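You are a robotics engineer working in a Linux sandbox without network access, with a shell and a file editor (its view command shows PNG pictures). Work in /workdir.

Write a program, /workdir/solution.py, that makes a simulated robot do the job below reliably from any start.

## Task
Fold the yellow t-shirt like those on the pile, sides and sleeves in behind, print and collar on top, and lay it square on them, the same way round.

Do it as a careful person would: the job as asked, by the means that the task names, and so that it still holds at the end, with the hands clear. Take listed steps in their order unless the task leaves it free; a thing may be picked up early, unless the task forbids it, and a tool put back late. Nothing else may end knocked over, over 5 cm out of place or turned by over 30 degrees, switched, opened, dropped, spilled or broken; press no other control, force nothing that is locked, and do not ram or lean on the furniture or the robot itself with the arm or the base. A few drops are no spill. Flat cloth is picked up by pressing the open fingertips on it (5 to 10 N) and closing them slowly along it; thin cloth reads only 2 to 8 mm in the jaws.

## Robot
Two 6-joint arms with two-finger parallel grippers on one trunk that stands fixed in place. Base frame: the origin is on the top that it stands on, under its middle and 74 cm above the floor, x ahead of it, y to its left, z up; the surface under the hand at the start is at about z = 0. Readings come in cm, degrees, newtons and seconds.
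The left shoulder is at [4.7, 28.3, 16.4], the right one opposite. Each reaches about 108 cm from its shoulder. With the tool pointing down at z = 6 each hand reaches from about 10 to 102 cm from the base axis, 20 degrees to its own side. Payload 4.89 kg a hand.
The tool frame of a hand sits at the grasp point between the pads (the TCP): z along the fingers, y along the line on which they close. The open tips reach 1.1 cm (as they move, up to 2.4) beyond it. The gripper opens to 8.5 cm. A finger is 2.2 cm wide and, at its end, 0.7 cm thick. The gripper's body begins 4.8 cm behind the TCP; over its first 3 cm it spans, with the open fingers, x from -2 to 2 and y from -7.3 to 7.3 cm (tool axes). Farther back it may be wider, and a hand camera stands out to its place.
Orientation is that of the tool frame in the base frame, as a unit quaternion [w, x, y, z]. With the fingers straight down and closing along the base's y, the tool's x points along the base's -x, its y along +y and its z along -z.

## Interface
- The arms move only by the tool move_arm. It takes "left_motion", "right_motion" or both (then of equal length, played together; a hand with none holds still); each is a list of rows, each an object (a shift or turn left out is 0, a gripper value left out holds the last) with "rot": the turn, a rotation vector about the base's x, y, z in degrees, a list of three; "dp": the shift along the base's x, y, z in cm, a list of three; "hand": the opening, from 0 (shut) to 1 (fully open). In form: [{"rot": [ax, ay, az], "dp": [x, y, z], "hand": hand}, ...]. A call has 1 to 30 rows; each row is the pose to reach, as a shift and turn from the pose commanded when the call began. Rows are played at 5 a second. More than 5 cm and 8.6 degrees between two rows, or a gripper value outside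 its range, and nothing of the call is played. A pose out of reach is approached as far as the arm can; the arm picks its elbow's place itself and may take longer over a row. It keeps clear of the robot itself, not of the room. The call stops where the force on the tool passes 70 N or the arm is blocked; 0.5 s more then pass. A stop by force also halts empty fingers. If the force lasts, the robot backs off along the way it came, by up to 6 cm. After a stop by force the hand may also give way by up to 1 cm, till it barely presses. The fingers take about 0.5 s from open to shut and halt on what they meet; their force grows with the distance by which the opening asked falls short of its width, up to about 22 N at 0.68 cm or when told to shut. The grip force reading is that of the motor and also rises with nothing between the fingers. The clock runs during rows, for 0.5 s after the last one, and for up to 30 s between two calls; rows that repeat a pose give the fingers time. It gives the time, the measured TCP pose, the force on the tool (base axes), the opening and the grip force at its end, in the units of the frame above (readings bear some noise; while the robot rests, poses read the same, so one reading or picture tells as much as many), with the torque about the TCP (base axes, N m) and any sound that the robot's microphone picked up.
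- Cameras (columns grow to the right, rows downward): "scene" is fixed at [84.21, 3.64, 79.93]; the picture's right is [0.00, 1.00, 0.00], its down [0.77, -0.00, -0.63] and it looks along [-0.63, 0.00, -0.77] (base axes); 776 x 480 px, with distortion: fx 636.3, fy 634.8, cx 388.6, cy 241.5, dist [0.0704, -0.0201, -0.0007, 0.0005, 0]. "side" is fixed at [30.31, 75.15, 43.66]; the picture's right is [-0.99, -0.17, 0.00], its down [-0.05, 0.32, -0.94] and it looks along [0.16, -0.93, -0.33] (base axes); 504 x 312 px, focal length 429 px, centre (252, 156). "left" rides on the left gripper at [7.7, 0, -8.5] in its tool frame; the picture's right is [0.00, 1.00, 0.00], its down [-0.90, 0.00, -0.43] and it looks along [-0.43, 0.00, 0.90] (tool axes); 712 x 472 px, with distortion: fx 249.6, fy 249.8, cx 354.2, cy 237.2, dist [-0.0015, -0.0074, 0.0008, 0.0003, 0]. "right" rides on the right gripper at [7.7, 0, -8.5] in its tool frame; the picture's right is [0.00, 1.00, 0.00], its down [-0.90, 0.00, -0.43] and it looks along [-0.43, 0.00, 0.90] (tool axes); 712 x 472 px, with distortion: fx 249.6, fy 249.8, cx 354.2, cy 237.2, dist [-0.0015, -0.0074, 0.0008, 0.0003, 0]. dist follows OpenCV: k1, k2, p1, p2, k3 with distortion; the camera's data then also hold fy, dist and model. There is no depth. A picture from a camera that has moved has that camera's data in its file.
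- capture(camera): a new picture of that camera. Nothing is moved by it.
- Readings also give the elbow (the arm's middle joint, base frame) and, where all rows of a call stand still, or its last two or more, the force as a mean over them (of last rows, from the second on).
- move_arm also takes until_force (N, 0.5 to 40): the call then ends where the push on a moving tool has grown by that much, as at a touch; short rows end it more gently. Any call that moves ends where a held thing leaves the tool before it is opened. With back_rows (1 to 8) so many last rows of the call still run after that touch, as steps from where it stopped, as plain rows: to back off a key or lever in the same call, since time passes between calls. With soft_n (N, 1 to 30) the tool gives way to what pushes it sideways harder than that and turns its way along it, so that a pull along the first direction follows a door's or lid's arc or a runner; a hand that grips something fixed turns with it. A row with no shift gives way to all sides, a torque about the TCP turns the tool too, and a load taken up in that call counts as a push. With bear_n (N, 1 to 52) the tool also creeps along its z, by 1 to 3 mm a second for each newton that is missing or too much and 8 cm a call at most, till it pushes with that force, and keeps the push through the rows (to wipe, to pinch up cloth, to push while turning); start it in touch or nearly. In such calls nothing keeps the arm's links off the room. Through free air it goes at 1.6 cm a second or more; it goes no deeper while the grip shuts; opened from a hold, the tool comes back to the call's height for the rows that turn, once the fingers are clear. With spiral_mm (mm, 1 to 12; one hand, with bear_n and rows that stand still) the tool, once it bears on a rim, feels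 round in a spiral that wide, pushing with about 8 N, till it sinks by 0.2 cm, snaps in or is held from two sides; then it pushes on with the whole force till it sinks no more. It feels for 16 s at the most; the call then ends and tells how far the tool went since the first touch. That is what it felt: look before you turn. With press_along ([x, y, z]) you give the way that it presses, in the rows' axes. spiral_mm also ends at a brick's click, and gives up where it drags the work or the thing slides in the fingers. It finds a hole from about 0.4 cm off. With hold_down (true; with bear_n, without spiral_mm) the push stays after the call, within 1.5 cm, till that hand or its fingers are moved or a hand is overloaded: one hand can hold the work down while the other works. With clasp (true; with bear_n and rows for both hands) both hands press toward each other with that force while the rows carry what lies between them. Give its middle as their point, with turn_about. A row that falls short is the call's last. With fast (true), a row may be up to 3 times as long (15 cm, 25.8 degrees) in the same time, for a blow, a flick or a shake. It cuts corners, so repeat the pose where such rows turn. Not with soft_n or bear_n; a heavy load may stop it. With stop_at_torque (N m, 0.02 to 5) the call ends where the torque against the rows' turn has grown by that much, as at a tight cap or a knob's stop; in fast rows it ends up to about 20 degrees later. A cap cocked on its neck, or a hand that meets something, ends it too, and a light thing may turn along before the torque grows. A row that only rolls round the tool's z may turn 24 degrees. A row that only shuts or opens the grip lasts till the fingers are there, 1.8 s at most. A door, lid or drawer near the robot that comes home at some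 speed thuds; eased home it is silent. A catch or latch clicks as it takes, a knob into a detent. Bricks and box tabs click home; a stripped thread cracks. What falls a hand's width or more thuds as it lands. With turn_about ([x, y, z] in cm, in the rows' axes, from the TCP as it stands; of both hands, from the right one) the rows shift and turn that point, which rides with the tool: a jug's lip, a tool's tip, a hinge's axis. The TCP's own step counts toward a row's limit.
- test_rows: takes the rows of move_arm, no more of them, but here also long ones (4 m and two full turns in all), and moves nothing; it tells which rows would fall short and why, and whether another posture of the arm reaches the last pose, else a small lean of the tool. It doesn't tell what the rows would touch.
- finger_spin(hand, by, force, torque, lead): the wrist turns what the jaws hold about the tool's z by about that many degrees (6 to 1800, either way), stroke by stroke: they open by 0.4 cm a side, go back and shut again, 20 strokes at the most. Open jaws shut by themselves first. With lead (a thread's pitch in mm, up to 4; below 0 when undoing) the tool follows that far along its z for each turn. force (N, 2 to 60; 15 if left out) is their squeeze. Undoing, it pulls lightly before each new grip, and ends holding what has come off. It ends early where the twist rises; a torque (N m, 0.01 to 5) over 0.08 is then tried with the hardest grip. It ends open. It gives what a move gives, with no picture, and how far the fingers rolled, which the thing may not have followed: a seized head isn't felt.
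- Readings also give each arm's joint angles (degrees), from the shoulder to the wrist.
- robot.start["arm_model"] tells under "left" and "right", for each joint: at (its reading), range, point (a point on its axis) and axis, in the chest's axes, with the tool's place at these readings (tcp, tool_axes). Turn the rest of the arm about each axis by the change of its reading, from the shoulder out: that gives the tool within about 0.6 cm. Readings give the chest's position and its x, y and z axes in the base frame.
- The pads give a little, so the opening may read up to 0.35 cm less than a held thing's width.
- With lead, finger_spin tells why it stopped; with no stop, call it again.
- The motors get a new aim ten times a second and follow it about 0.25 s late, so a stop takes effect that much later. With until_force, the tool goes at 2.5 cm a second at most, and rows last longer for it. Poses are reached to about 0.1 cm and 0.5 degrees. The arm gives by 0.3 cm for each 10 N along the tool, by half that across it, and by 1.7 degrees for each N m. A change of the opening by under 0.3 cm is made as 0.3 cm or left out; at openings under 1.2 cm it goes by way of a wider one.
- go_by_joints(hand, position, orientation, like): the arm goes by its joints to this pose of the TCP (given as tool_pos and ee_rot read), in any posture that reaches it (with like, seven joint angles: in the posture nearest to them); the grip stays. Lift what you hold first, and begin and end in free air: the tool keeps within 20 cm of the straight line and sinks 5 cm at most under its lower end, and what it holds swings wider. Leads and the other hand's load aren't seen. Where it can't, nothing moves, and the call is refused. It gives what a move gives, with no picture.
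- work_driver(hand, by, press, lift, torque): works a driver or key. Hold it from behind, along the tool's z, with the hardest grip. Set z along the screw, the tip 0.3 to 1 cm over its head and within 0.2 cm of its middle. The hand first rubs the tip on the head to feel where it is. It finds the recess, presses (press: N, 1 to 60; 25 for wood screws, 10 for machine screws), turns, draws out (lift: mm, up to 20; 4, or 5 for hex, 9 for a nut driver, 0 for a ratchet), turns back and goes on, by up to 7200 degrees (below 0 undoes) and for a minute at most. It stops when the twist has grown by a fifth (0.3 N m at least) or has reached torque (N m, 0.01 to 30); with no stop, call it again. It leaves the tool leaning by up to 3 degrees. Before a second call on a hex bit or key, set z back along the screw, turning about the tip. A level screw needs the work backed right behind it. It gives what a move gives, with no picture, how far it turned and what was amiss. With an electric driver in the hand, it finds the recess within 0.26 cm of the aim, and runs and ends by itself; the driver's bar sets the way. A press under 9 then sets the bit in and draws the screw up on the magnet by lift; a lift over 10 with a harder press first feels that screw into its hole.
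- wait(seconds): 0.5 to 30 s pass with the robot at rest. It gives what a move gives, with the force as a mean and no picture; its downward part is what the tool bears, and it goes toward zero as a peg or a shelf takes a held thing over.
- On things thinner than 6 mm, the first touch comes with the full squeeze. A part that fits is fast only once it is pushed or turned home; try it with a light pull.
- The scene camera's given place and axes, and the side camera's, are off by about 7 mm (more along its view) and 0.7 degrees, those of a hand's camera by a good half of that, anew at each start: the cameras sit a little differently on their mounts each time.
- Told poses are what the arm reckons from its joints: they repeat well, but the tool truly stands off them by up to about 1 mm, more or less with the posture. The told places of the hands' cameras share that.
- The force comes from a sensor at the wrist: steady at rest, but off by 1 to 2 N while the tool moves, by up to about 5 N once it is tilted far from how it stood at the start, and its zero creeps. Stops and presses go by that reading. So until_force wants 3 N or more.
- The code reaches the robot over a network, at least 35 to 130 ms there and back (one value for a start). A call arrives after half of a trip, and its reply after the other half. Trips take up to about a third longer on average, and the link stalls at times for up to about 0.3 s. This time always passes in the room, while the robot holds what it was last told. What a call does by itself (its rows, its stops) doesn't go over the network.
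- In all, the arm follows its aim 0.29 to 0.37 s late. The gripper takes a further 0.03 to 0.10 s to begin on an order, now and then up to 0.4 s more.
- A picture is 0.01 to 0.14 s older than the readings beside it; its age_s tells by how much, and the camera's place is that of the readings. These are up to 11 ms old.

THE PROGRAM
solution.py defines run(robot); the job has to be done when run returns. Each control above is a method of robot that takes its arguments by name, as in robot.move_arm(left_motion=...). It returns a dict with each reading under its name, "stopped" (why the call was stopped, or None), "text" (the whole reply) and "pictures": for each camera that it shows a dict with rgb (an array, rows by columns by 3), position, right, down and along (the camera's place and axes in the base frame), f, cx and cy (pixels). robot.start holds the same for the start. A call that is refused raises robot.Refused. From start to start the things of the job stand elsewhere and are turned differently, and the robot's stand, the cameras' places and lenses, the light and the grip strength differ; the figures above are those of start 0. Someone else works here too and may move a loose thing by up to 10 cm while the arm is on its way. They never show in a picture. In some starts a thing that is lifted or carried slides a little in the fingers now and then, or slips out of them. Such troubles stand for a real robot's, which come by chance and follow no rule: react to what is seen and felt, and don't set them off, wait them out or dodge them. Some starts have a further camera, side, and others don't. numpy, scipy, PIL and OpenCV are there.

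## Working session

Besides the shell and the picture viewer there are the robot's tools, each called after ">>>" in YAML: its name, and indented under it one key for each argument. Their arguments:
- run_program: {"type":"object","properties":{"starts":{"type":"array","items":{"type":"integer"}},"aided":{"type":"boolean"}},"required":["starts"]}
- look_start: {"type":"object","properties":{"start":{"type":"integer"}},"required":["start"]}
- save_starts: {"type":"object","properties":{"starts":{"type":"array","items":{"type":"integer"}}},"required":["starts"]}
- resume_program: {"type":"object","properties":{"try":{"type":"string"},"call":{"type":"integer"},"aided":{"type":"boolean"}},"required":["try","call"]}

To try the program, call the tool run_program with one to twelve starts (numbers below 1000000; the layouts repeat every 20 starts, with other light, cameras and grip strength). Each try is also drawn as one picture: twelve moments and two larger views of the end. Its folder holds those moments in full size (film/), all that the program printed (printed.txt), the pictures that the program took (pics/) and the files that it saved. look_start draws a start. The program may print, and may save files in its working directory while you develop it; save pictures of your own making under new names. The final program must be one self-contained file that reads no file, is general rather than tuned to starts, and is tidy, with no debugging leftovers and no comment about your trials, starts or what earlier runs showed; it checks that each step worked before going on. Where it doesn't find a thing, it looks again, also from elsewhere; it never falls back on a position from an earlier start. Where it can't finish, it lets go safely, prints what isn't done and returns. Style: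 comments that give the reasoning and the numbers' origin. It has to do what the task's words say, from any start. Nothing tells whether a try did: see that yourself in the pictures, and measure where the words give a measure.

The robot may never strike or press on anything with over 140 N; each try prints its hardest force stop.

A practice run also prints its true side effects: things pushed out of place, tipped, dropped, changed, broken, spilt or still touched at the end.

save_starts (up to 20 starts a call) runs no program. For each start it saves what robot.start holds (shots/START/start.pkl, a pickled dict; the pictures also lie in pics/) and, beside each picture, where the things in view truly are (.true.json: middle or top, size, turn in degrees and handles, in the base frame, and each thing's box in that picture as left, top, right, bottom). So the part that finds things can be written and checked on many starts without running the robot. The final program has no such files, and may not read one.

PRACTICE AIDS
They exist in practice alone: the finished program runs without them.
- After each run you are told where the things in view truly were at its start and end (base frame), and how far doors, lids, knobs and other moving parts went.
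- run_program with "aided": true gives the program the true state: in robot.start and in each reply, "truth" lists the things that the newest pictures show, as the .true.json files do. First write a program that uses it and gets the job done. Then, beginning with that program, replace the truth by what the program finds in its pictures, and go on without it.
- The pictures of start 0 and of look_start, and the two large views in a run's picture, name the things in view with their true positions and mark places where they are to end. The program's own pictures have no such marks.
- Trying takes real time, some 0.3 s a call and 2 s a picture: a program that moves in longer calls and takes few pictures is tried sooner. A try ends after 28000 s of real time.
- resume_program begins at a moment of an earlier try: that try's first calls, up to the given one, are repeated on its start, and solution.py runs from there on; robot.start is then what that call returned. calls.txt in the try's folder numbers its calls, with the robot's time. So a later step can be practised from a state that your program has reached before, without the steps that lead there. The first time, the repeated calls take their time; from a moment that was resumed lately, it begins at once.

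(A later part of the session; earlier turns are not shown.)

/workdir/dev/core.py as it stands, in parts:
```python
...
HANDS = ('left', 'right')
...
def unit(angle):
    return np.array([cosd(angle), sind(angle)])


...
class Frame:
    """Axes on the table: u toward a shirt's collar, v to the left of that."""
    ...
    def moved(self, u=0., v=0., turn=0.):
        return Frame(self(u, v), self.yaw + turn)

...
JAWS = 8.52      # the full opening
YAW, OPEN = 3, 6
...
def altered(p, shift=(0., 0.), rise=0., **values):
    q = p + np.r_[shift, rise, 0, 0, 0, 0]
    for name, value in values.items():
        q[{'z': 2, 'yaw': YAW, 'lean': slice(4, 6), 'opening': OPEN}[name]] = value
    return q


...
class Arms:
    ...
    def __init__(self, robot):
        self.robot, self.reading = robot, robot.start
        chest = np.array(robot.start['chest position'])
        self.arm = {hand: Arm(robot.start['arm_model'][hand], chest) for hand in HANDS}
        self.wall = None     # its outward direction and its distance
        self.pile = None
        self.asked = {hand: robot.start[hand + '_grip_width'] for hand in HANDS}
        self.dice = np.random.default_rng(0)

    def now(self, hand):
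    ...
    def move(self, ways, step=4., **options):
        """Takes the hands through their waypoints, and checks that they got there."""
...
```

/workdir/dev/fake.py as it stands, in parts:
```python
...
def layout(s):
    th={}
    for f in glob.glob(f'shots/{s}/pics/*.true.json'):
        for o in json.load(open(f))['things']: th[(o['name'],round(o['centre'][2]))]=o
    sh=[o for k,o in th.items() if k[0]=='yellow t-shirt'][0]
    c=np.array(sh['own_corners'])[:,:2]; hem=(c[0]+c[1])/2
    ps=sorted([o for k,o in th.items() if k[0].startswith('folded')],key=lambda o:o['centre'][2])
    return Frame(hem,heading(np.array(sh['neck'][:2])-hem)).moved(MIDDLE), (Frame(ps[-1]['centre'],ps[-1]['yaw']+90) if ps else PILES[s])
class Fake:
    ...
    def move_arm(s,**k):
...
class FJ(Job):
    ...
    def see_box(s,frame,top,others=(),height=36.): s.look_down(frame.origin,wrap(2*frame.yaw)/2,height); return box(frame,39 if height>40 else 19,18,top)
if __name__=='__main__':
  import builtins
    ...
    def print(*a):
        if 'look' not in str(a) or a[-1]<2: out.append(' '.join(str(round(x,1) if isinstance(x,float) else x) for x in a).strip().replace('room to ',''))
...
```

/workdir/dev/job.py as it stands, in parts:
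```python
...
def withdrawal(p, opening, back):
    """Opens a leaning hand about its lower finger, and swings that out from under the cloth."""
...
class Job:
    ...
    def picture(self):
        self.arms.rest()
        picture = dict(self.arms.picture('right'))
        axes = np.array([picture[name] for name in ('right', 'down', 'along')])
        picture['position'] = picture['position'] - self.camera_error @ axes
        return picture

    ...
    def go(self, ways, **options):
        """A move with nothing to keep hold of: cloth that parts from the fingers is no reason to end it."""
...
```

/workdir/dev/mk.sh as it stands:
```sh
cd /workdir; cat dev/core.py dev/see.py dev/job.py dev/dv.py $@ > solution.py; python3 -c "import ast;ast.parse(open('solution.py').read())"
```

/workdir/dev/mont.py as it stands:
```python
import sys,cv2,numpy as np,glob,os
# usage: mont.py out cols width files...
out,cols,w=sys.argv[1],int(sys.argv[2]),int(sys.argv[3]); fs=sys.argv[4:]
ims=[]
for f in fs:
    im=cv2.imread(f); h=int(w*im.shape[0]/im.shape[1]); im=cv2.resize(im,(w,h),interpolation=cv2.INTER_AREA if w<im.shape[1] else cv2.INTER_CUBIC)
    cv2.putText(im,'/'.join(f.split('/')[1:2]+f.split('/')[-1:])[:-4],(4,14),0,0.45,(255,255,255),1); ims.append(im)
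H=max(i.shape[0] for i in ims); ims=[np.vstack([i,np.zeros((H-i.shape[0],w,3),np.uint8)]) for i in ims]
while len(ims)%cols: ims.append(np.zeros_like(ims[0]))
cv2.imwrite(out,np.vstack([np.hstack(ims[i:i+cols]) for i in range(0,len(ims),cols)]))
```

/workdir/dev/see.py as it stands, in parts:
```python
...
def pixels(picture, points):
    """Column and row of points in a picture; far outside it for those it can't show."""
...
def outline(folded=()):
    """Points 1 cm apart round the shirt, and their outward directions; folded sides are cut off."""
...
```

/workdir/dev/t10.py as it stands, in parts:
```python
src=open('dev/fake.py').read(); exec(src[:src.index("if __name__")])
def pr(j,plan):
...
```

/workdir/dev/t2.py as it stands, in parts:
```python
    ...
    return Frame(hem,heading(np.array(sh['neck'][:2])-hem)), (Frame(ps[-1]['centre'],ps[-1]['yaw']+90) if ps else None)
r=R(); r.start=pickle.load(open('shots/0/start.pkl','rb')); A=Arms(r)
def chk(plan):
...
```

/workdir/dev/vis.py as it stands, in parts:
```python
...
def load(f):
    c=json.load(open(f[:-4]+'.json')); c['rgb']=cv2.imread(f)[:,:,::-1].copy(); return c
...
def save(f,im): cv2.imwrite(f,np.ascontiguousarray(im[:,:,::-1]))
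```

View /workdir/pics/m.png

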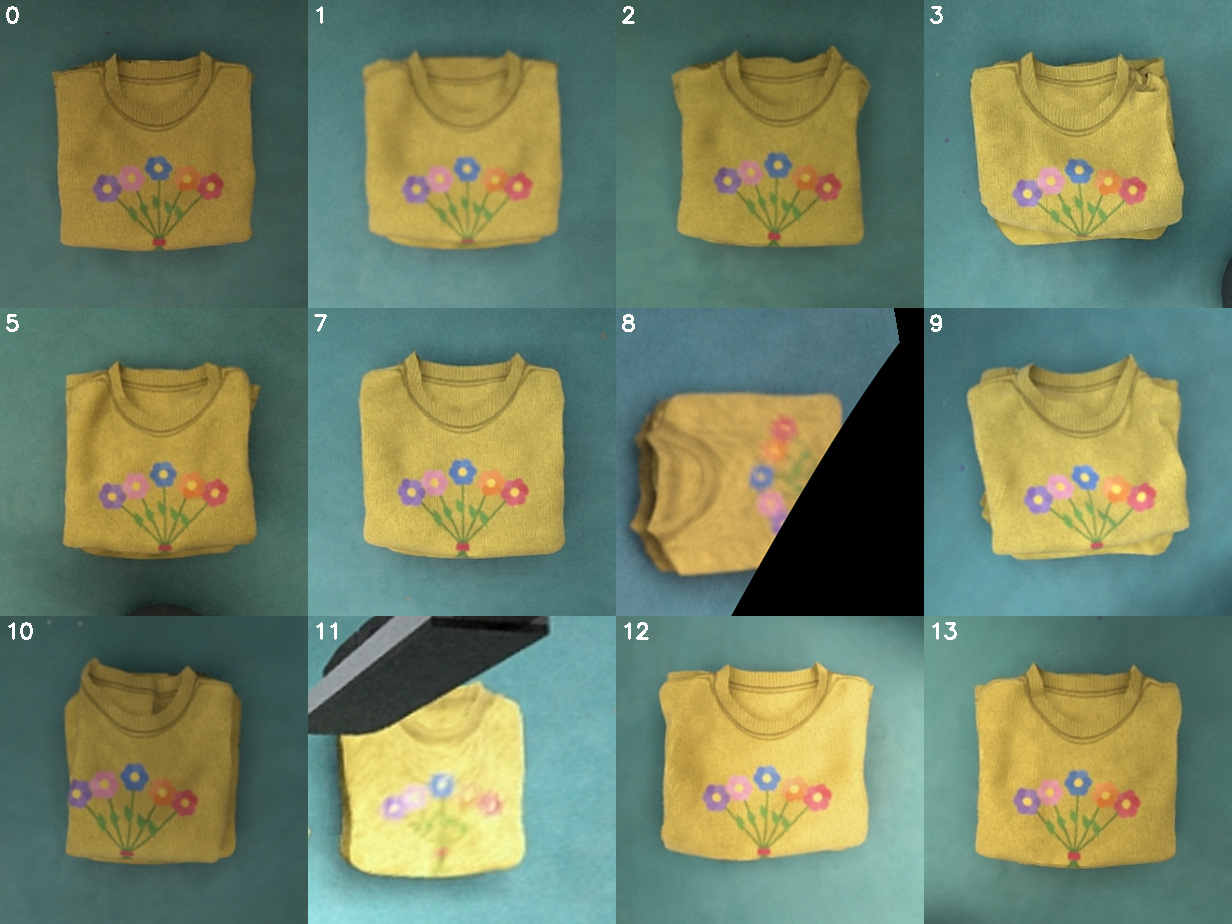

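View /workdir/pics/m2.png

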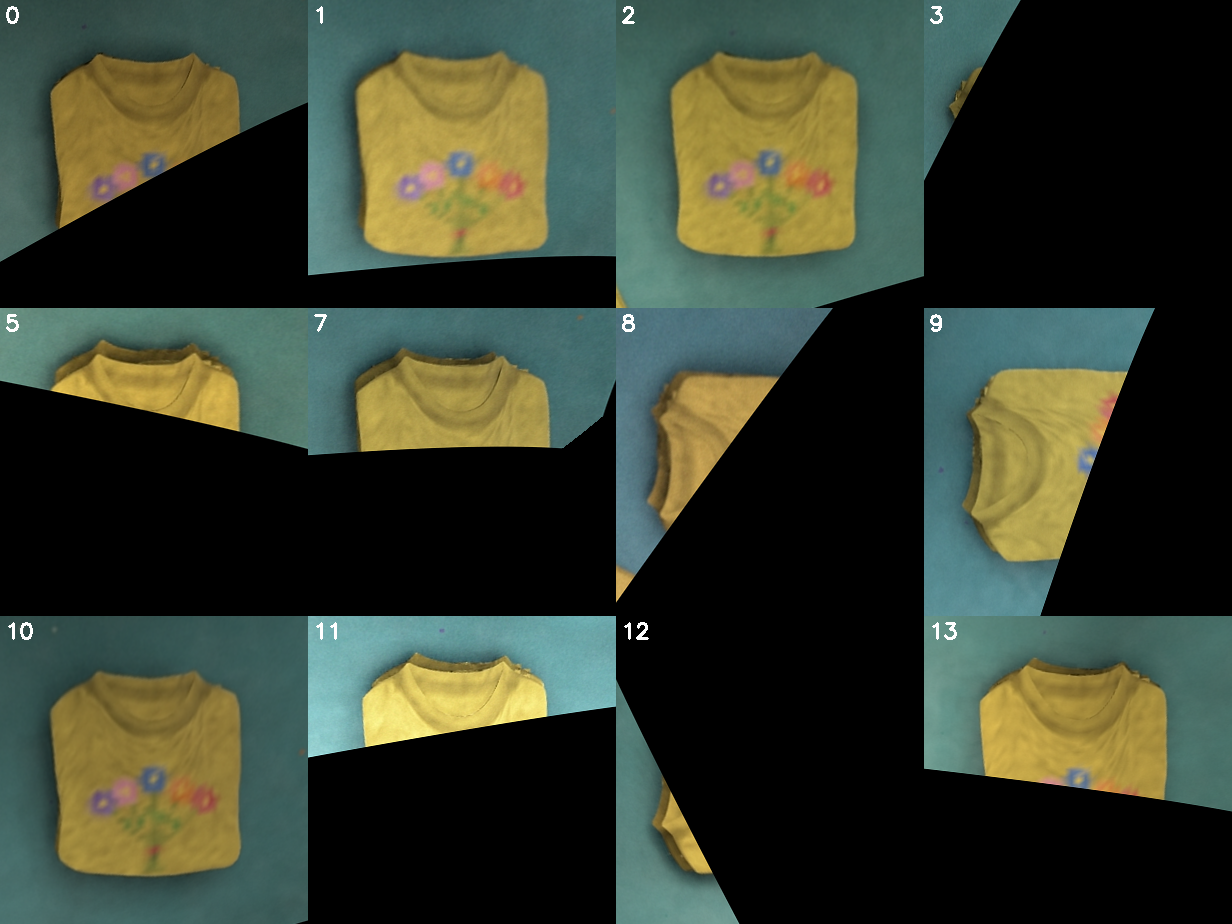

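```bash
cd /workdir; python3 -c "
import json
for o in json.load(open('shots/0/pics/000_scene.true.json'))['things']: print(o)
"; ls runs/019_start0 runs/019_start0/pics | head -60; grep -h -A1 'SEE box' runs/019_start10/log.txt | cut -c1-200; grep -h 'handle\|POOR\|SLIP' runs/019_start10/log.txt | cut -c1-200; grep -c 'POOR\|SLIP' runs/019_*/log.txt; grep real runs/019_*/log.txt
```

```text
{'name': 'yellow t-shirt', 'centre': [39.6, 5.7, 0.2], 'corners': [[44.5, 30.4, 0.3], [16.3, 16.0, 0.3], [22.8, -13.4, 0.2], [54.4, -14.6, 0.3]], 'top_z': 0.8, 'own_corners': [[22.8, -13.4, 0.2], [16.3, 16.0, 0.3], [44.5, 30.4, 0.3], [54.4, -14.6, 0.3]], 'lies_open': 1.0, 'neck': [57.2, 9.6, 0.2], 'box': [247, 229, 595, 486]}
{'name': 'folded yellow t-shirt', 'centre': [42.8, -33.2, 3.0], 'size': [18.0, 19.9, 2.0], 'yaw': -118.0, 'tilt': 0, 'foot_top_z': [2.0, 4.1], 'box': [36, 316, 211, 443]}
{'name': 'folded yellow t-shirt', 'centre': [42.5, -34.0, 1.0], 'size': [18.0, 19.9, 2.0], 'yaw': -121.0, 'tilt': 0, 'foot_top_z': [-0.2, 2.2], 'box': [37, 385, 183, 451]}
{'name': 'silk primula pot', 'centre': [74.0, 52.8, 6.5], 'size': [8.4, 8.0, 13.1], 'yaw': -90.0, 'tilt': 0, 'foot_top_z': [0.0, 13.1]}
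runs/019_start0:
calls.txt
film
film.png
log.txt
pics
printed.txt
solution.py

runs/019_start0/pics:
000_left.json
000_left.png
000_right.json
000_right.png
000_scene.json
000_scene.png
000_side.json
000_side.png
001_scene.json
001_scene.png
002_left.json
002_left.png
003_right.json
003_right.png
004_scene.json
004_scene.png
005_left.json
005_left.png
006_right.json
006_right.png
009_right.json
009_right.png
013_right.json
013_right.png
015_right.json
015_right.png
017_right.json
017_right.png
019_right.json
019_right.png
023_right.json
023_right.png
027_right.json
027_right.png
039_right.json
039_right.png
051_right.json
051_right.png
064_right.json
064_right.png
076_right.json
076_right.png
084_right.json
084_right.png
086_right.json
086_right.png
089_right.json
089_right.png
094_right.json
094_right.png
   SEE box [ 51.17 -39.5 ] -20.1 18.03 16.42 0.29 0.95 1.0 15.72 [-1.87  1.64]
      true pile [0.3 0.1 3. ] 0.1
--
   SEE box [39.79  4.87] 21.94 37.89 14.28 0.64 0.98 0.99 0.0 [0. 0.]
      true own [-16.6   2.    1.5] [-18.4   2.5   1.3] [11.4 -5.7  0.5] [2.4 0.4 4.5] neck [18.7 -1.7  0.2] c [ 0.9 -0.2  1. ] top 4.6
--
   SEE box [48.16  8.28] 23.45 19.16 14.22 0.74 0.98 1.0 0.0 [0. 0.]
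      true own [ 5.1 -4.6  1.1] [7.6 2.2 0.7] [ 1.9 -5.8  0.5] [-5.3  1.2  2.9] neck [ 9.4 -2.1  0.2] c [-1.3 -0.4  1.5] top 4.7
--
   SEE box [47.99  8.69] 153.88 18.75 14.25 0.71 0.98 0.99 0.0 [0. 0.]
      true own [ 5.4 -4.6  1.1] [7.8 2.3 0.7] [ 2.2 -5.7  0.5] [-5.   1.4  2.8] neck [ 9.6 -2.   0.2] c [-1.  -0.2  1.4] top 4.4
--
   SEE box [ 51.39 -39.65] -20.41 18.07 16.43 0.29 0.95 1.0 15.76 [-1.91  1.73]
      true pile [0.1 0.2 3. ] 0.41
--
   SEE box [48.68  7.97] 338.05 17.65 13.98 0.17 0.92 0.82 2.2 [-2.56 -2.64]
      true own [5.8 4.2 1.4] [ 8.7 -2.3  1. ] [1.5 5.5 3.1] [-5.2 -0.9  1.1] neck [8.2 1.5 1.7] c [-0.9  0.3  1.8] top 4.5
--
   SEE box [ 51.51 -39.8 ] -23.39 17.3 15.14 0.61 0.93 0.87 6.44 [-1.76 -0.13]
      true own [5.6 3.9 5.7] [ 8.6 -1.4  5.1] [1.4 5.5 7.2] [-5.1 -0.7  5.2] neck [8.1 1.6 5.4] c [-0.8  0.6  5.9] top 8.5
[37.6] handle | l [ 50.6   5.8   1.2 -10.8] F[ 0.5 -0.1  1.3] w0.28 | r [23.2  2.9  1.3 20.1] F[-0.1 -0.2  1.7] w0.32
[57.7] handle | l [26.5 -7.4  1.2 20.4] F[ 2.6 -0.4  1.2] w0.32 | r [49.3  8.2  1.2 51.4] F[ 1.8  0.5 -2.1] w0.24
[79.2] handle | l [ 49.9  16.    1.9 -68.1] F[0.4 1.4 0.1] w0.43 | r [ 54.8   3.8   2.  111.8] F[1.6 0.7 1.2] w0.32
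[119.2] handle | l [  55.2   13.    17.8 -116.1] F[ 0.3  0.5 -0.1] w0.6 | r [49.1  0.2 17.7 64.1] F[-0.1  0.1 -0.3] w0.71
[121.3] handle | l [  40.9   20.    18.  -116.1] F[ 0.9 -0.3 -0.2] w0.6 | r [34.7  7.5 17.9 63.6] F[ 0.   0.4 -1. ] w0.71
[125.7] handle | l [  56.1   12.5    1.3 -115.9] F[-0.2  0.6  1.6] w0.6 | r [50.  -0.1  1.3 63.9] F[1.2 0.6 3.5] w0.71
[148.6] handle | l [ 50.8  10.3  10.8 -22.1] F[ 1.   0.7 -1.6] w0.8 | r [ 48.5   4.6  10.8 -22.2] F[-1.9 -0.2 -1.9] w0.64
[154.2] handle | l [ 53.6 -37.   11.1 -20.2] F[ 1.4  1.1 -1.4] w0.8 | r [ 51.5 -43.1  11.1 -20.6] F[-2.2  0.2 -1. ] w0.64
[155.6] handle | l [ 54.  -36.3   5.5 -20.4] F[ 1.5 -0.2  3. ] w0.8 | r [ 51.1 -43.9   5.4 -20.1] F[-1.1  1.5  0.9] w0.64
runs/019_start0/log.txt:0
runs/019_start1/log.txt:0
runs/019_start10/log.txt:0
runs/019_start11/log.txt:0
runs/019_start12/log.txt:0
runs/019_start13/log.txt:0
runs/019_start2/log.txt:0
runs/019_start3/log.txt:0
runs/019_start5/log.txt:0
runs/019_start7/log.txt:0
runs/019_start8/log.txt:0
runs/019_start9/log.txt:1
runs/019_start0/log.txt:real 897.54 cpu 3.84
runs/019_start1/log.txt:real 936.63 cpu 4.88
runs/019_start10/log.txt:real 950.79 cpu 3.76
runs/019_start11/log.txt:real 28.23 cpu 1.63
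runs/019_start12/log.txt:real 971.39 cpu 5.69
runs/019_start13/log.txt:real 989.1 cpu 5.36
runs/019_start2/log.txt:real 936.1 cpu 4.57
runs/019_start3/log.txt:real 947.7 cpu 9.5
runs/019_start5/log.txt:real 936.75 cpu 4.69
runs/019_start7/log.txt:real 994.21 cpu 4.77
runs/019_start8/log.txt:real 590.16 cpu 5.68
runs/019_start9/log.txt:real 924.53 cpu 12.01
```

```bash
cd /workdir; sed -n '/room to fold/,/SEE box/p' runs/019_start10/log.txt | grep -v 'room to look' | cut -c1-200; ls runs/019_start10/pics | grep png | tr '\n' ' '; ls runs/019_start10/film; python3 dev/mont.py pics/m.png 3 520 runs/019_start10/pics/0{19,23,27,39,51}_right.png runs/019_start10/film/*0[4]*
```

```text
   room to fold 3.4
   goal [41.62  3.73] 20.32
[24.5] travel | l [28.  36.  22.   0.3] F[ 0.4  1.2 -0.1] w3.04 | r [47.3  5.8 34.1 20.1] F[0.9 0.2 0. ] w8.53
   SEE shirt [41.59  3.71] 20.27 0.97 0.0
      true own [-20.  -15.    0.2] [-20.   15.1   0.3] [10.6 23.   0.3] [ 10.6 -23.1   0.3] neck [18.5 -0.   0.2] c [0.5 0.  0.2] top 0.8
[28.6] travel | l [42.  26.9  5.  51.2] F[ 0.9 -0.3  0.5] w3.64 | r [20.2 10.9  4.9 20.4] F[-0.1  0.5  0. ] w3.49
[29.8] pinch | l [41.9 26.9  0.6 51.2] F[0.3 0.3 0.3] w3.64 | r [20.3 10.9  0.6 20.4] F[-0.4  0.9  0.1] w3.49
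[31.4] pinch | l [42.  26.8  0.1 51.1] F[ 0.2 -0.1  7.5] w3.68 | r [20.4 10.9  0.1 20. ] F[ 0.6 -0.2  8.5] w3.51
[34.1] go | l [43.1 26.   0.3 51.7] F[-1.2  1.5  7. ] w0.28 | r [20.7  9.6  0.2 20.3] F[-0.3  1.7  5.8] w0.32
[37.6] handle | l [ 50.6   5.8   1.2 -10.8] F[ 0.5 -0.1  1.3] w0.28 | r [23.2  2.9  1.3 20.1] F[-0.1 -0.2  1.7] w0.32
[40.4] go | l [ 49.7   1.8  12.  -11. ] F[ 0.3 -0.6  0.5] w2.8 | r [24.7 -1.3 12.  20.4] F[0.2 0.3 0.8] w2.8
[43.5] travel | l [28.1 35.9 22.   0.3] F[0.5 0.  0.4] w2.8 | r [47.3  5.8 34.1 20.3] F[ 0.5 -0.4 -0.4] w8.53
   SEE shirt [41.05  3.93] 20.3 0.99 0.0
      true own [-20.  -14.9   0.2] [-19.3   3.6   1.4] [10.9 -3.8  1.3] [ 10.7 -22.8   0.3] neck [18.4  0.3  0.2] c [ 0.5 -2.5  0.4] top 2.0
[48.7] travel | l [ 29.5 -15.3   5.   19.9] F[ 1.7 -1.2  0.4] w3.4 | r [ 56.4 -13.5   4.9 -11. ] F[-0.4  0.1  0.1] w3.68
[49.8] pinch | l [ 29.5 -15.3   0.6  20.4] F[ 0.7 -0.6  0.7] w3.4 | r [ 56.3 -13.4   0.6 -10.6] F[0.9 0.3 0.8] w3.68
[51.3] pinch | l [ 29.6 -15.4   0.1  20.4] F[-0.7  1.9  8.7] w3.49 | r [ 56.5 -13.3   0.  -10.6] F[-1.5  0.5  7.5] w3.72
[54.0] go | l [ 29.  -14.1   0.3  20.3] F[ 0.7 -0.3  7. ] w0.36 | r [ 56.7 -12.    0.2 -11. ] F[-0.7 -1.6  7.4] w0.28
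[57.7] handle | l [26.5 -7.4  1.2 20.4] F[ 2.6 -0.4  1.2] w0.32 | r [49.3  8.2  1.2 51.4] F[ 1.8  0.5 -2.1] w0.24
[60.4] go | l [25.  -3.2 12.  20.3] F[ 1.6 -0.2 -0.8] w2.84 | r [46.  10.7 12.  51.5] F[ 0.4  0.1 -2.6] w2.76
[63.6] travel | l [28.  35.9 22.  -0.2] F[ 0.1 -0.2  0.4] w2.84 | r [46.7  6.1 34.2 20.1] F[ 0.6 -0.2 -0.3] w8.53
   SEE box [39.79  4.87] 21.94 37.89 14.28 0.64 0.98 0.99 0.0 [0. 0.]
000_left.png 000_right.png 000_scene.png 000_side.png 001_scene.png 002_left.png 003_right.png 004_scene.png 005_left.png 006_right.png 009_right.png 013_right.png 015_right.png 017_right.png 019_right.png 023_right.png 027_right.png 039_right.png 051_right.png 064_right.png 076_right.png 084_right.png 086_right.png 089_right.png 094_right.png 097_right.png 104_right.png 107_right.png 109_right.png 114_right.png 116_right.png 00_0s.png
01_1s.png
02_24s.png
03_38s.png
04_49s.png
05_69s.png
06_79s.png
07_96s.png
08_111s.png
09_126s.png
10_154s.png
11_168s.png
```

View /workdir/pics/m.png

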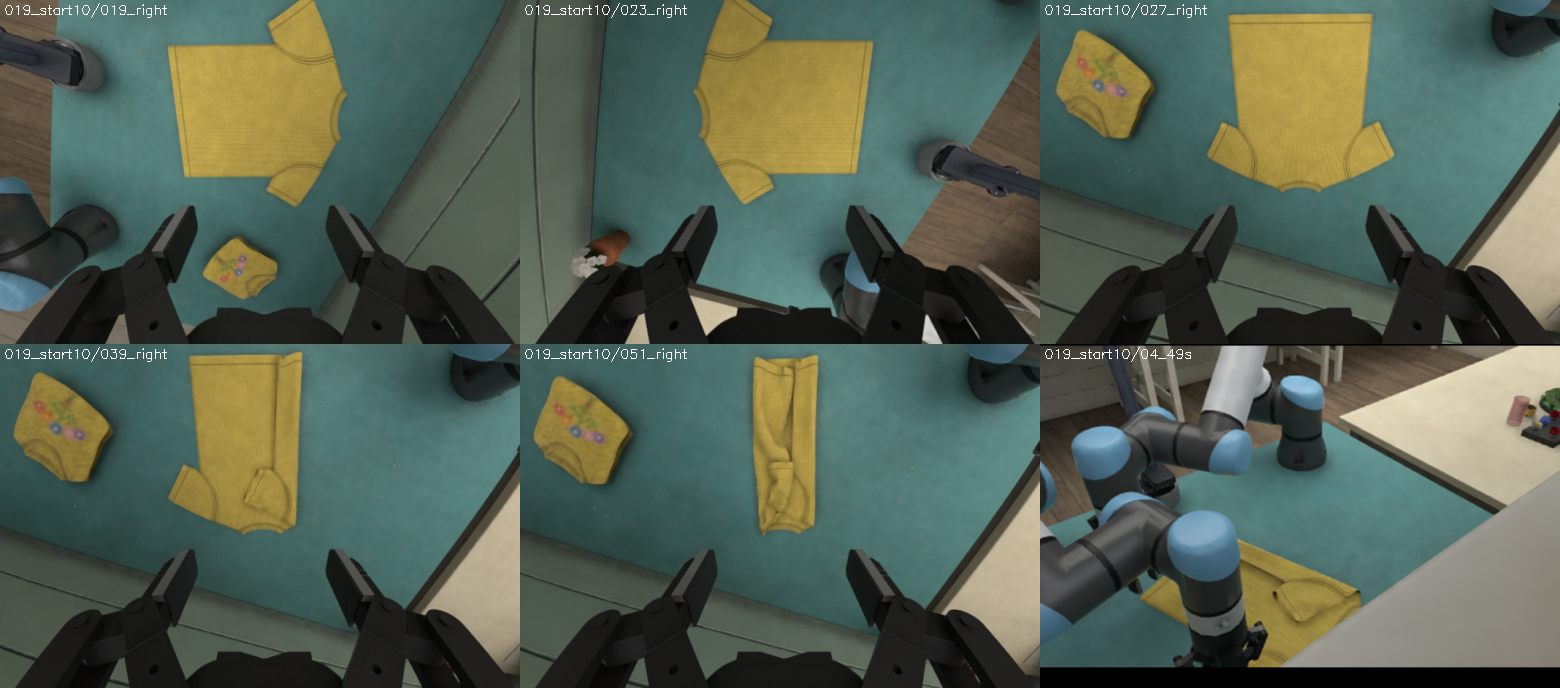

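```bash
cd /workdir; sed -n 40,52p runs/019_start10/calls.txt | cut -c1-150; cat > dev/r1.py <<'E'
def run(robot):
    job = Job(robot); A = job.arms; A.asked = {h: 0 for h in HANDS}
    w = {hand: withdrawal(A.now(hand), 2.8, 4.) for hand in HANDS}
    A.picture('right'); A.picture('left')
    job.go(w, step=2.5); A.picture('right'); A.picture('left'); A.picture('side'); A.picture('scene')
    A.move({h: altered(A.now(h), rise=6) for h in HANDS}); A.picture('right'); A.picture('left'); A.picture('side')
E
cat dev/core.py dev/see.py dev/job.py dev/dv.py dev/r1.py | sed "s/chest = np.array(robot.start\['chest position'\])/chest = np.array([0, 0, 16.4])/" > solution.py; grep -n "arm_model" solution.py
```

```text
40 63.6 s move_arm
41 64.7 s wait
42 64.7 s capture
43 68.8 s move_arm
44 69.9 s move_arm
45 71.4 s move_arm
46 74.1 s move_arm
47 79.2 s move_arm
48 81.8 s move_arm
49 85.5 s move_arm
50 86.6 s wait
51 86.7 s capture
52 89.4 s move_arm
196:        self.arm = {hand: Arm(robot.start['arm_model'][hand], chest) for hand in HANDS}
```

```bash
cd /workdir; python3 - <<'E'
import pickle,json
st=pickle.load(open('shots/0/start.pkl','rb'))
open('dev/model.py','w').write('MODEL = '+repr(json.loads(json.dumps(st['arm_model'])))+'''
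def resumed(robot):
    robot.start.setdefault('arm_model', MODEL); robot.start.setdefault('chest position', [0, 0, 16.4]); return Job(robot)
''')
E
sed -i 's/job = Job(robot); A/job = resumed(robot); A/' dev/r1.py; sh dev/mk.sh dev/model.py dev/r1.py; sed -n 36,40p runs/019_start10/calls.txt
```

```text
36 51.3 s move_arm
37 54.0 s move_arm
38 57.7 s move_arm
39 60.4 s move_arm
40 63.6 s move_arm
```

>>> resume_program:
  try: "019_start10"
  call: 38
  aided: true

```text
start 10: the program ran to its end; ended at 62 s after 11 calls; force stops 0; side effects: posy tee is still touched; picture: runs/020_start10/film.png
truly, at the start (base frame, cm): yellow t-shirt middle [42.0, 3.9, 0.2], its own corners (two of the hem, then the upper outer ends) [[28.0, -17.3, 0.2], [17.6, 10.9, 0.3], [43.6, 29.0, 0.3], [59.5, -14.3, 0.3]], the middle of its top edge [59.0, 10.1, 0.2], 100% lying open; folded yellow t-shirt middle [51.5, -39.5, 3.0], turned -110.0 degrees; silk primula pot middle [74.0, 52.8, 6.5], turned -90.0 degrees; folded yellow t-shirt middle [51.5, -40.4, 1.0], turned -112.0 degrees
truly, at the end (base frame, cm): yellow t-shirt middle [40.8, 5.7, 2.9], its own corners (two of the hem, then the upper outer ends) [[23.1, 0.1, 1.4], [21.8, 0.4, 1.5], [52.0, 5.2, 2.6], [49.2, 11.0, 18.2]], the middle of its top edge [58.0, 10.1, 0.2], 41% lying open
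```

```bash
cd /workdir; cat runs/020_start10/log.txt | cut -c1-200; ls runs/020_start10/pics | grep png | tr '\n' ' '; python3 dev/mont.py pics/m.png 3 520 $(ls runs/020_start10/pics/*.png | tail -9)
```

```text
[60.6] go | l [25.  -3.2 12.1 20.3] F[ 1.2 -0.4 -1.4] w2.84 | r [46.  10.8 12.  51.8] F[ 0.5  0.5 -2.8] w2.76
[62.0] run | l [25.  -3.3 18.1 20.3] F[ 1.1  0.2 -0.1] w2.84 | r [46.  10.8 18.  51.8] F[ 1.   0.1 -2.3] w2.76
049_right.png 050_left.png 053_right.png 054_left.png 055_side.png 056_scene.png 058_right.png 059_left.png 060_side.png 
```

View /workdir/pics/m.png

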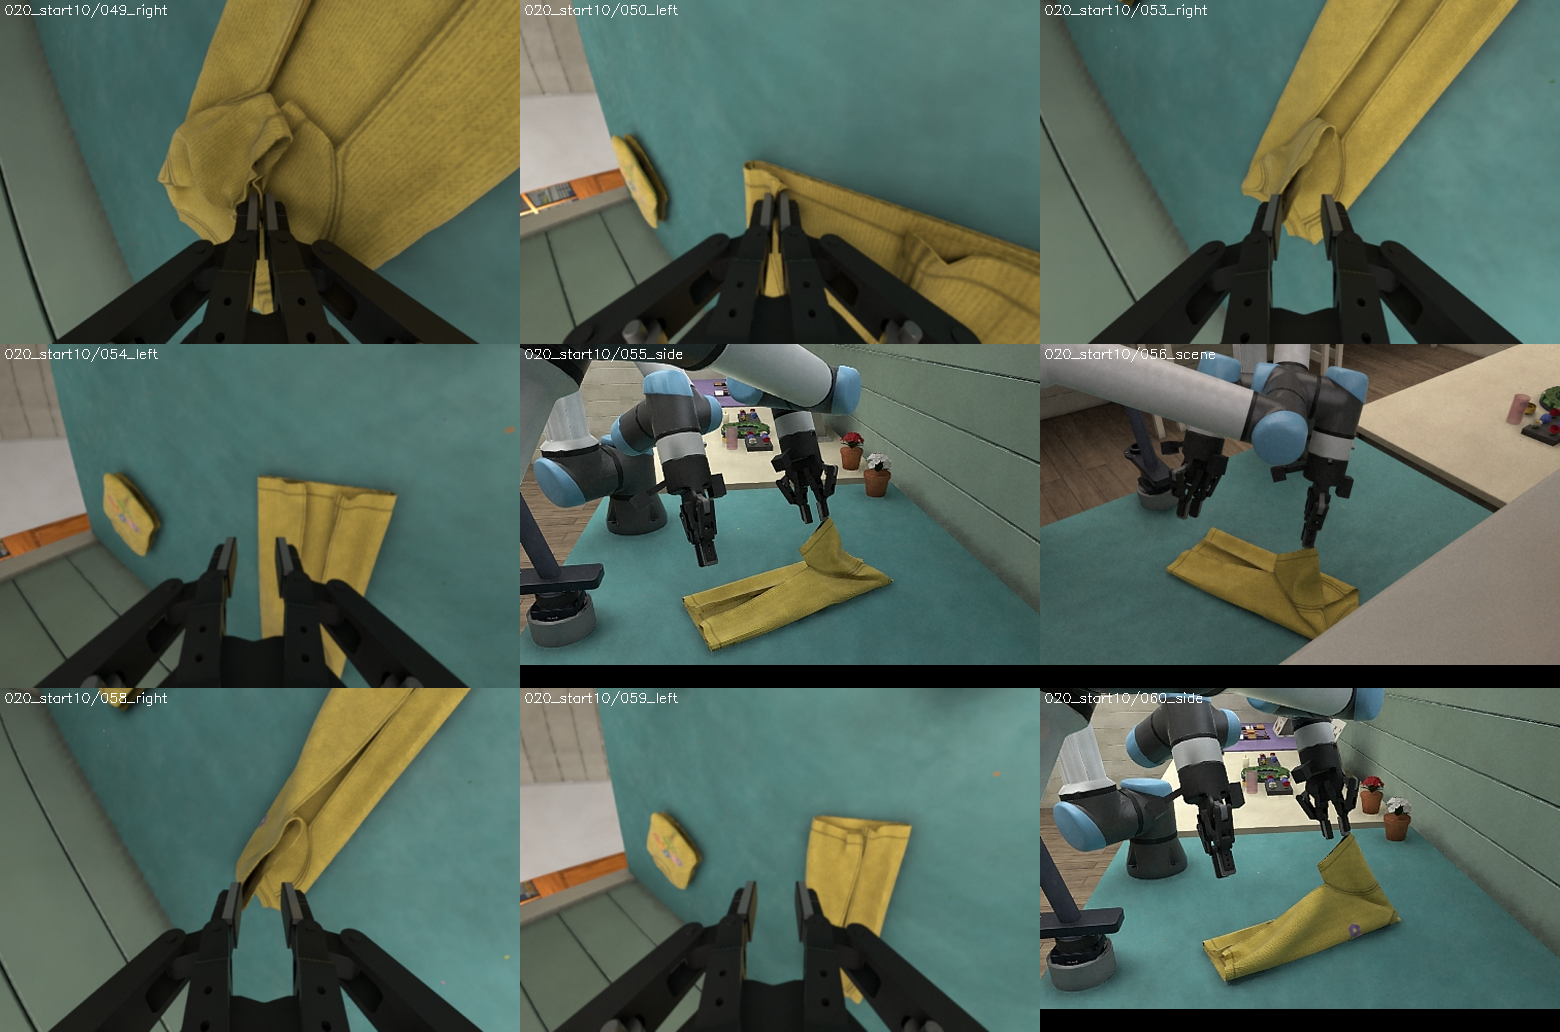

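```bash
cd /workdir; python3 - <<'E'
import cv2,numpy as np
d='runs/020_start10/pics/'
def crop(f,x,y,w,h): return cv2.resize(cv2.imread(d+f)[y:y+h,x:x+w],(520,int(520*h/w)),interpolation=cv2.INTER_CUBIC)
a=np.hstack([crop('049_right.png',260,180,180,150),crop('053_right.png',260,180,180,150),crop('058_right.png',260,180,180,150)])
b=np.hstack([crop('055_side.png',255,130,84,70),crop('060_side.png',255,105,84,70),crop('056_scene.png',380,250,120,100)])
cv2.imwrite('pics/m.png',np.vstack([a,b]))
E
```

```text
(no output)
```

View /workdir/pics/m.png

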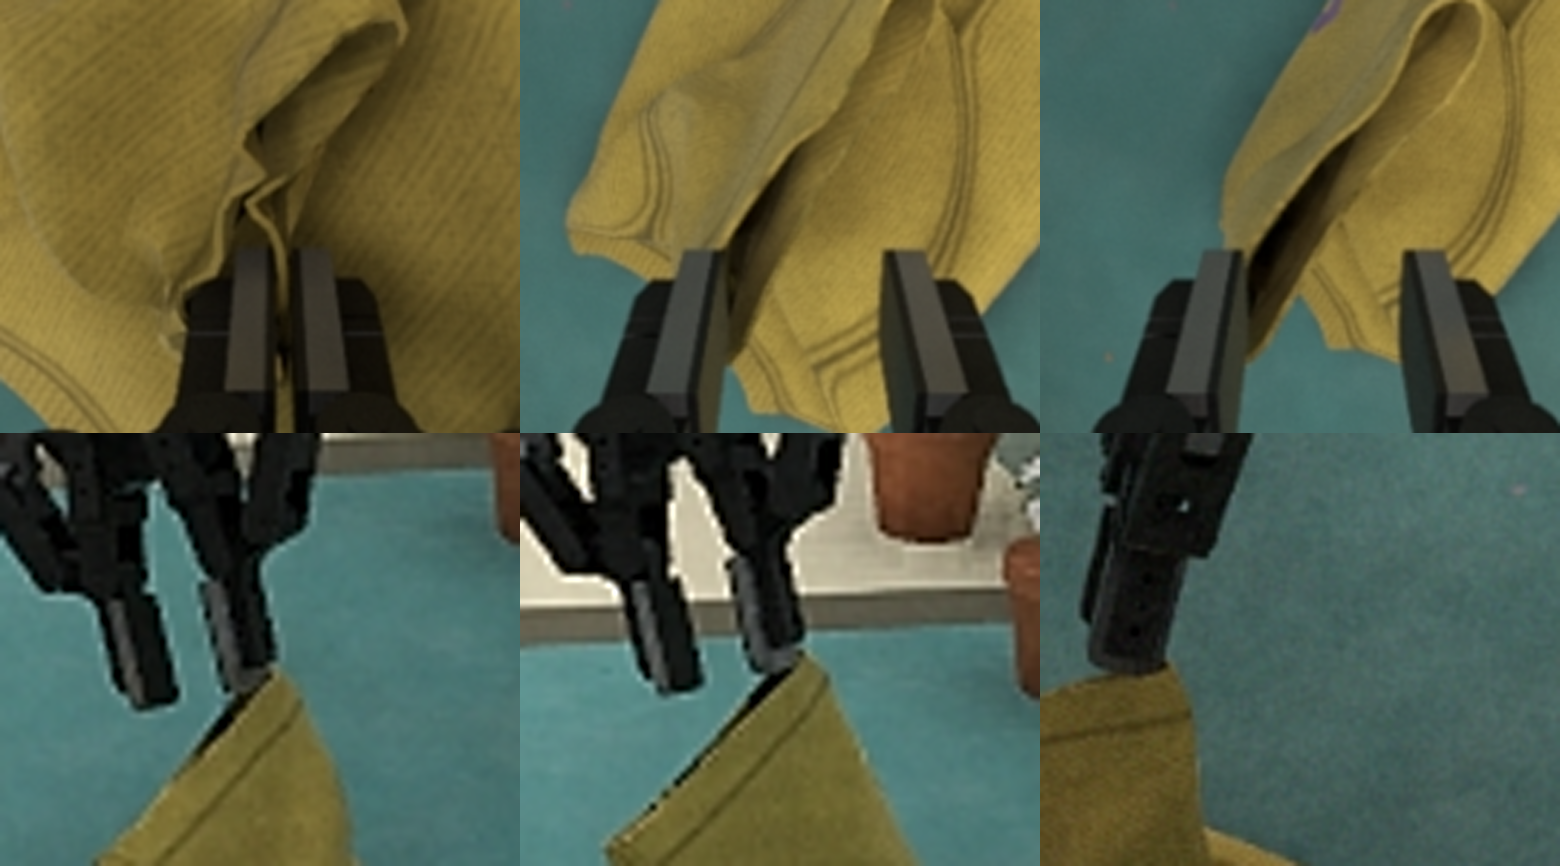

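```bash
cd /workdir; cat > dev/r1.py <<'E'
def state(A, tag):
    A.picture('right'); sh = [o for o in A.truth if o['name'] == 'yellow t-shirt'][0]; print(tag, 'corner', sh['own_corners'][3], 'top', sh['top_z'], 'tip', A.now('right')[:3])
def run(robot):
    job = resumed(robot); A = job.arms; A.asked = {h: 0 for h in HANDS}
    w = {hand: withdrawal(A.now(hand), 2.8, 4.) for hand in HANDS}
    job.go({h: x[:-1] for h, x in w.items()}, step=2.5); state(A, 'clear')
    job.go({'left': w['left'][-1]})
    p = altered(A.now('right'), z=7); job.go({'right': p}); state(A, 'z7')
    job.go({'right': [altered(p, opening=JAWS)] * 3}); state(A, 'opened')
    p = A.now('right')
    for name, d in (('z', [0, 0, 2.5]), ('across', list(2.5 * unit(p[YAW] + 90)) + [0]), ('along', list(2.5 * unit(p[YAW])) + [0])):
        A.reading = robot.move_arm(right_motion=[{'dp': (np.array(d) * k).tolist()} for k in (1, -1, 1, -1, 0, 0)], fast=True); state(A, 'shake ' + name)
    job.go({'right': altered(p, lean=(0, 0))}); state(A, 'upright')
    job.go({'right': altered(p, lean=(0, 0), yaw=p[YAW] - 60)}); state(A, 'untwisted')
    job.go({'right': altered(A.now('right'), z=20)}); state(A, 'high')
E
sh dev/mk.sh dev/model.py dev/r1.py
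```

```text
(no output)
```

>>> resume_program:
  try: "019_start10"
  call: 38
  aided: true

```text
start 10: the program ran to its end; ended at 75 s after 19 calls; force stops 0; side effects: none; picture: runs/021_start10/film.png
truly, at the start (base frame, cm): yellow t-shirt middle [42.0, 3.9, 0.2], its own corners (two of the hem, then the upper outer ends) [[28.0, -17.3, 0.2], [17.6, 10.9, 0.3], [43.6, 29.0, 0.3], [59.5, -14.3, 0.3]], the middle of its top edge [59.0, 10.1, 0.2], 100% lying open; folded yellow t-shirt middle [51.5, -39.5, 3.0], turned -110.0 degrees; silk primula pot middle [74.0, 52.8, 6.5], turned -90.0 degrees; folded yellow t-shirt middle [51.5, -40.4, 1.0], turned -112.0 degrees
truly, at the end (base frame, cm): yellow t-shirt middle [41.2, 4.6, 0.7], its own corners (two of the hem, then the upper outer ends) [[23.1, -1.9, 1.5], [21.8, 0.3, 1.4], [52.4, 3.9, 0.9], [49.6, 13.1, 2.5]], the middle of its top edge [57.8, 10.3, 0.2], 51% lying open
```

```bash
cd /workdir; grep corner runs/021_start10/log.txt; tail -3 runs/021_start10/log.txt | cut -c1-200
```

```text
clear corner [50.0, 10.3, 4.8] top 5.6 tip [46.73 10.19  4.41]
z7 corner [50.0, 10.1, 7.3] top 8.1 tip [46.74 10.19  6.96]
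opened corner [51.7, 9.2, 9.4] top 10.4 tip [46.75 10.18  6.93]
shake z corner [51.8, 9.1, 9.5] top 10.4 tip [46.76 10.15  7.01]
shake across corner [51.8, 9.2, 9.4] top 10.4 tip [46.78 10.13  6.98]
shake along corner [51.8, 9.1, 9.5] top 10.4 tip [46.74 10.1   7.  ]
upright corner [49.6, 13.1, 2.5] top 2.6 tip [46.78 10.22  6.9 ]
untwisted corner [49.6, 13.1, 2.5] top 2.6 tip [46.76 10.19  6.99]
high corner [49.6, 13.1, 2.5] top 2.6 tip [46.73 10.16 19.94]
untwisted corner [49.6, 13.1, 2.5] top 2.6 tip [46.76 10.19  6.99]
[75.2] go | l [25.  -3.3 12.  20.4] F[ 1.5 -0.5 -0.1] w2.84 | r [46.7 10.2 19.9 -8.5] F[ 0.2 -0.2 -0.8] w8.53
high corner [49.6, 13.1, 2.5] top 2.6 tip [46.73 10.16 19.94]
```

```bash
cd /workdir; cat > dev/t12.py <<'E'
import sys,glob; sys.path.insert(0,'dev')
from vis import load,save
for f in ('core','see'): exec(open(f'dev/{f}.py').read())
np.set_printoptions(precision=3,suppress=True,linewidth=200)
ims=[]
for s in (11,8,12,0):
    fs=sorted(glob.glob(f'runs/019_start{s}/pics/*_right.png')); c=load(fs[-1 if s==11 else 8])
    rgb=cv2.GaussianBlur(c['rgb'],(0,0),0.8).astype('f4'); sh=rgb/(rgb.sum(2,keepdims=True)+1); r,g,b=sh.transpose(2,0,1); lit=rgb.sum(2)>110
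    cloth=lit&(r-b>0.09)&(g-b>0.11)&(abs(g-r+0.07)<0.12); table=lit&(g+b-2*r>0.145)&(b-r>0.03)&(b-g<0.06)
    m=np.zeros_like(c['rgb']); m[cloth]=(255,255,0); m[table]=(0,120,120); ims.append(np.vstack([c['rgb'],m]))
save('pics/m.png',cv2.resize(np.hstack(ims),None,fx=0.55,fy=0.55,interpolation=cv2.INTER_AREA))
E
python3 dev/t12.py
```

```text
(no output)
```

View /workdir/pics/m.png

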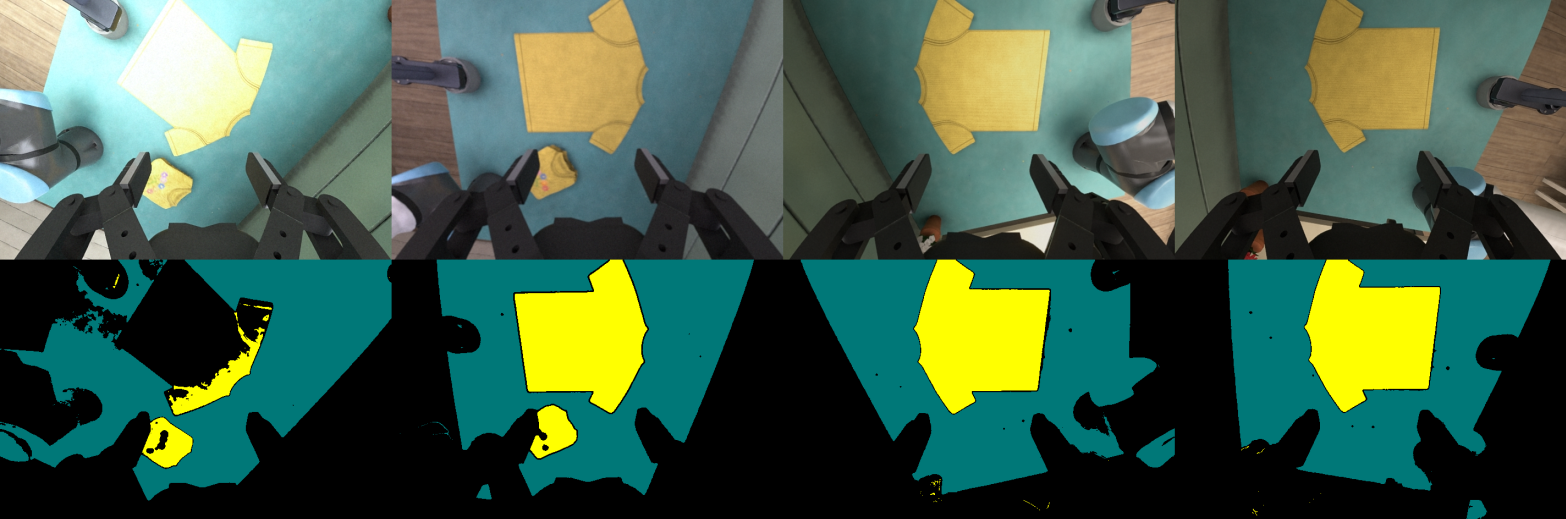

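```bash
cd /workdir; cat > dev/t13.py <<'E'
import sys,glob; sys.path.insert(0,'dev')
from vis import load,save
src=open('dev/fake.py').read(); exec(src[:src.index("if __name__")])
np.set_printoptions(precision=0,suppress=True,linewidth=200)
def stats(c,F,tag):
    rgb=cv2.GaussianBlur(c['rgb'],(0,0),0.8).astype('f4'); pts,out=outline(); o=[]
    for d in (-1.5,2):
        x,y=pixels(c,np.c_[F(*(pts+d*out).T),0*pts[:,0]+0.3]); ok=(x>1)&(y>1)&(x<rgb.shape[1]-2)&(y<rgb.shape[0]-2)
        v=rgb[y[ok].astype(int),x[ok].astype(int)]
        if len(v)<5: return
        v=v[np.argsort(v.sum(1))]; o+=[v[len(v)//2],v[-len(v)//12],v[-1]]
    print(tag,*o)
for s in (0,1,2,3,5,7,8,9,10,11,12,13):
    F,P=layout(s)
    for f in sorted(glob.glob(f'runs/019_start{s}/pics/*_right.png')):
        c=load(f)
        if c['position'][2]>44 and np.linalg.norm(np.array(c['position'][:2])-F.origin)<3: stats(c,F,s); break
for s in range(0,240,20):
    F=Frame((17,3),0).moved(20); stats(load(sorted(glob.glob(f'runs/018_start{s}/pics/*_right.png'))[-1]),F,s)
E
python3 dev/t13.py; python3 dev/mont.py pics/m.png 5 310 $(for s in $(seq 0 19); do echo shots/$s/pics/000_right.png; done)
```

```text
0 [163. 134.  61.] [182. 152.  70.] [187. 156.  74.] [ 77. 111. 103.] [ 93. 124. 115.] [157. 129.  60.]
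1 [205. 180.  87.] [228. 213. 121.] [232. 223. 138.] [ 96. 141. 139.] [126. 179. 175.] [132. 184. 181.]
2 [187. 165.  74.] [220. 194.  88.] [226. 201.  92.] [114. 128.  92.] [112. 159. 147.] [119. 164. 151.]
3 [226. 205. 102.] [244. 226. 121.] [251. 234. 127.] [113. 170. 169.] [134. 190. 187.] [146. 202. 200.]
5 [195. 165.  72.] [217. 184.  80.] [226. 191.  88.] [127. 135.  93.] [108. 154. 141.] [112. 157. 144.]
7 [190. 170.  85.] [214. 190.  97.] [223. 200. 102.] [ 92. 142. 143.] [104. 157. 157.] [112. 161. 162.]
8 [205. 168.  90.] [222. 184. 100.] [227. 189. 105.] [ 95. 135. 147.] [110. 148. 161.] [204. 171. 101.]
9 [226. 209. 110.] [251. 247. 152.] [253. 251. 158.] [110. 168. 174.] [136. 200. 207.] [149. 211. 217.]
10 [164. 142.  68.] [178. 154.  74.] [183. 159.  77.] [ 74. 111. 106.] [ 86. 125. 121.] [ 90. 128. 125.]
11 [253. 255. 199.] [251. 254. 248.] [251. 255. 254.] [162. 231. 232.] [196. 254. 254.] [212. 255. 254.]
12 [219. 189.  92.] [238. 225. 137.] [243. 236. 155.] [159. 154. 102.] [146. 199. 188.] [156. 205. 195.]
13 [218. 187.  88.] [241. 211. 103.] [247. 226. 121.] [102. 146. 135.] [125. 171. 158.] [130. 177. 164.]
0 [ 93. 126. 117.] [183. 151.  69.] [195. 165.  78.] [ 83. 116. 108.] [180. 147.  67.] [191. 162.  76.]
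20 [189. 167.  83.] [209. 185.  91.] [216. 193.  95.] [ 92. 138. 134.] [103. 148. 143.] [189. 166.  79.]
40 [254. 252. 126.] [255. 255. 155.] [255. 255. 159.] [147. 208. 202.] [173. 232. 224.] [180. 237. 231.]
60 [108. 157. 152.] [241. 206. 101.] [248. 214. 108.] [102. 148. 144.] [224. 191.  94.] [252. 217. 109.]
80 [197. 171.  86.] [210. 184.  93.] [217. 190.  98.] [ 89. 136. 136.] [100. 145. 146.] [191. 166.  83.]
100 [154. 130.  55.] [173. 147.  65.] [178. 151.  65.] [ 71. 104.  92.] [ 78. 116. 103.] [155. 131.  56.]
120 [ 88. 133. 130.] [192. 169.  85.] [202. 179.  87.] [ 83. 128. 125.] [191. 168.  81.] [200. 176.  86.]
140 [205. 189.  95.] [229. 211. 108.] [237. 219. 114.] [ 99. 154. 154.] [112. 170. 172.] [191. 184. 109.]
160 [183. 161.  73.] [204. 180.  82.] [212. 188.  86.] [ 85. 132. 120.] [101. 145. 133.] [105. 154. 141.]
180 [165. 156.  98.] [229. 196.  96.] [230. 205. 111.] [105. 152. 143.] [226. 193.  99.] [236. 207. 105.]
200 [199. 180.  94.] [225. 212. 120.] [228. 217. 127.] [ 94. 139. 140.] [115. 167. 168.] [206. 187.  97.]
220 [211. 200. 119.] [252. 235. 130.] [254. 243. 137.] [122. 170. 160.] [145. 199. 188.] [151. 204. 193.]
```

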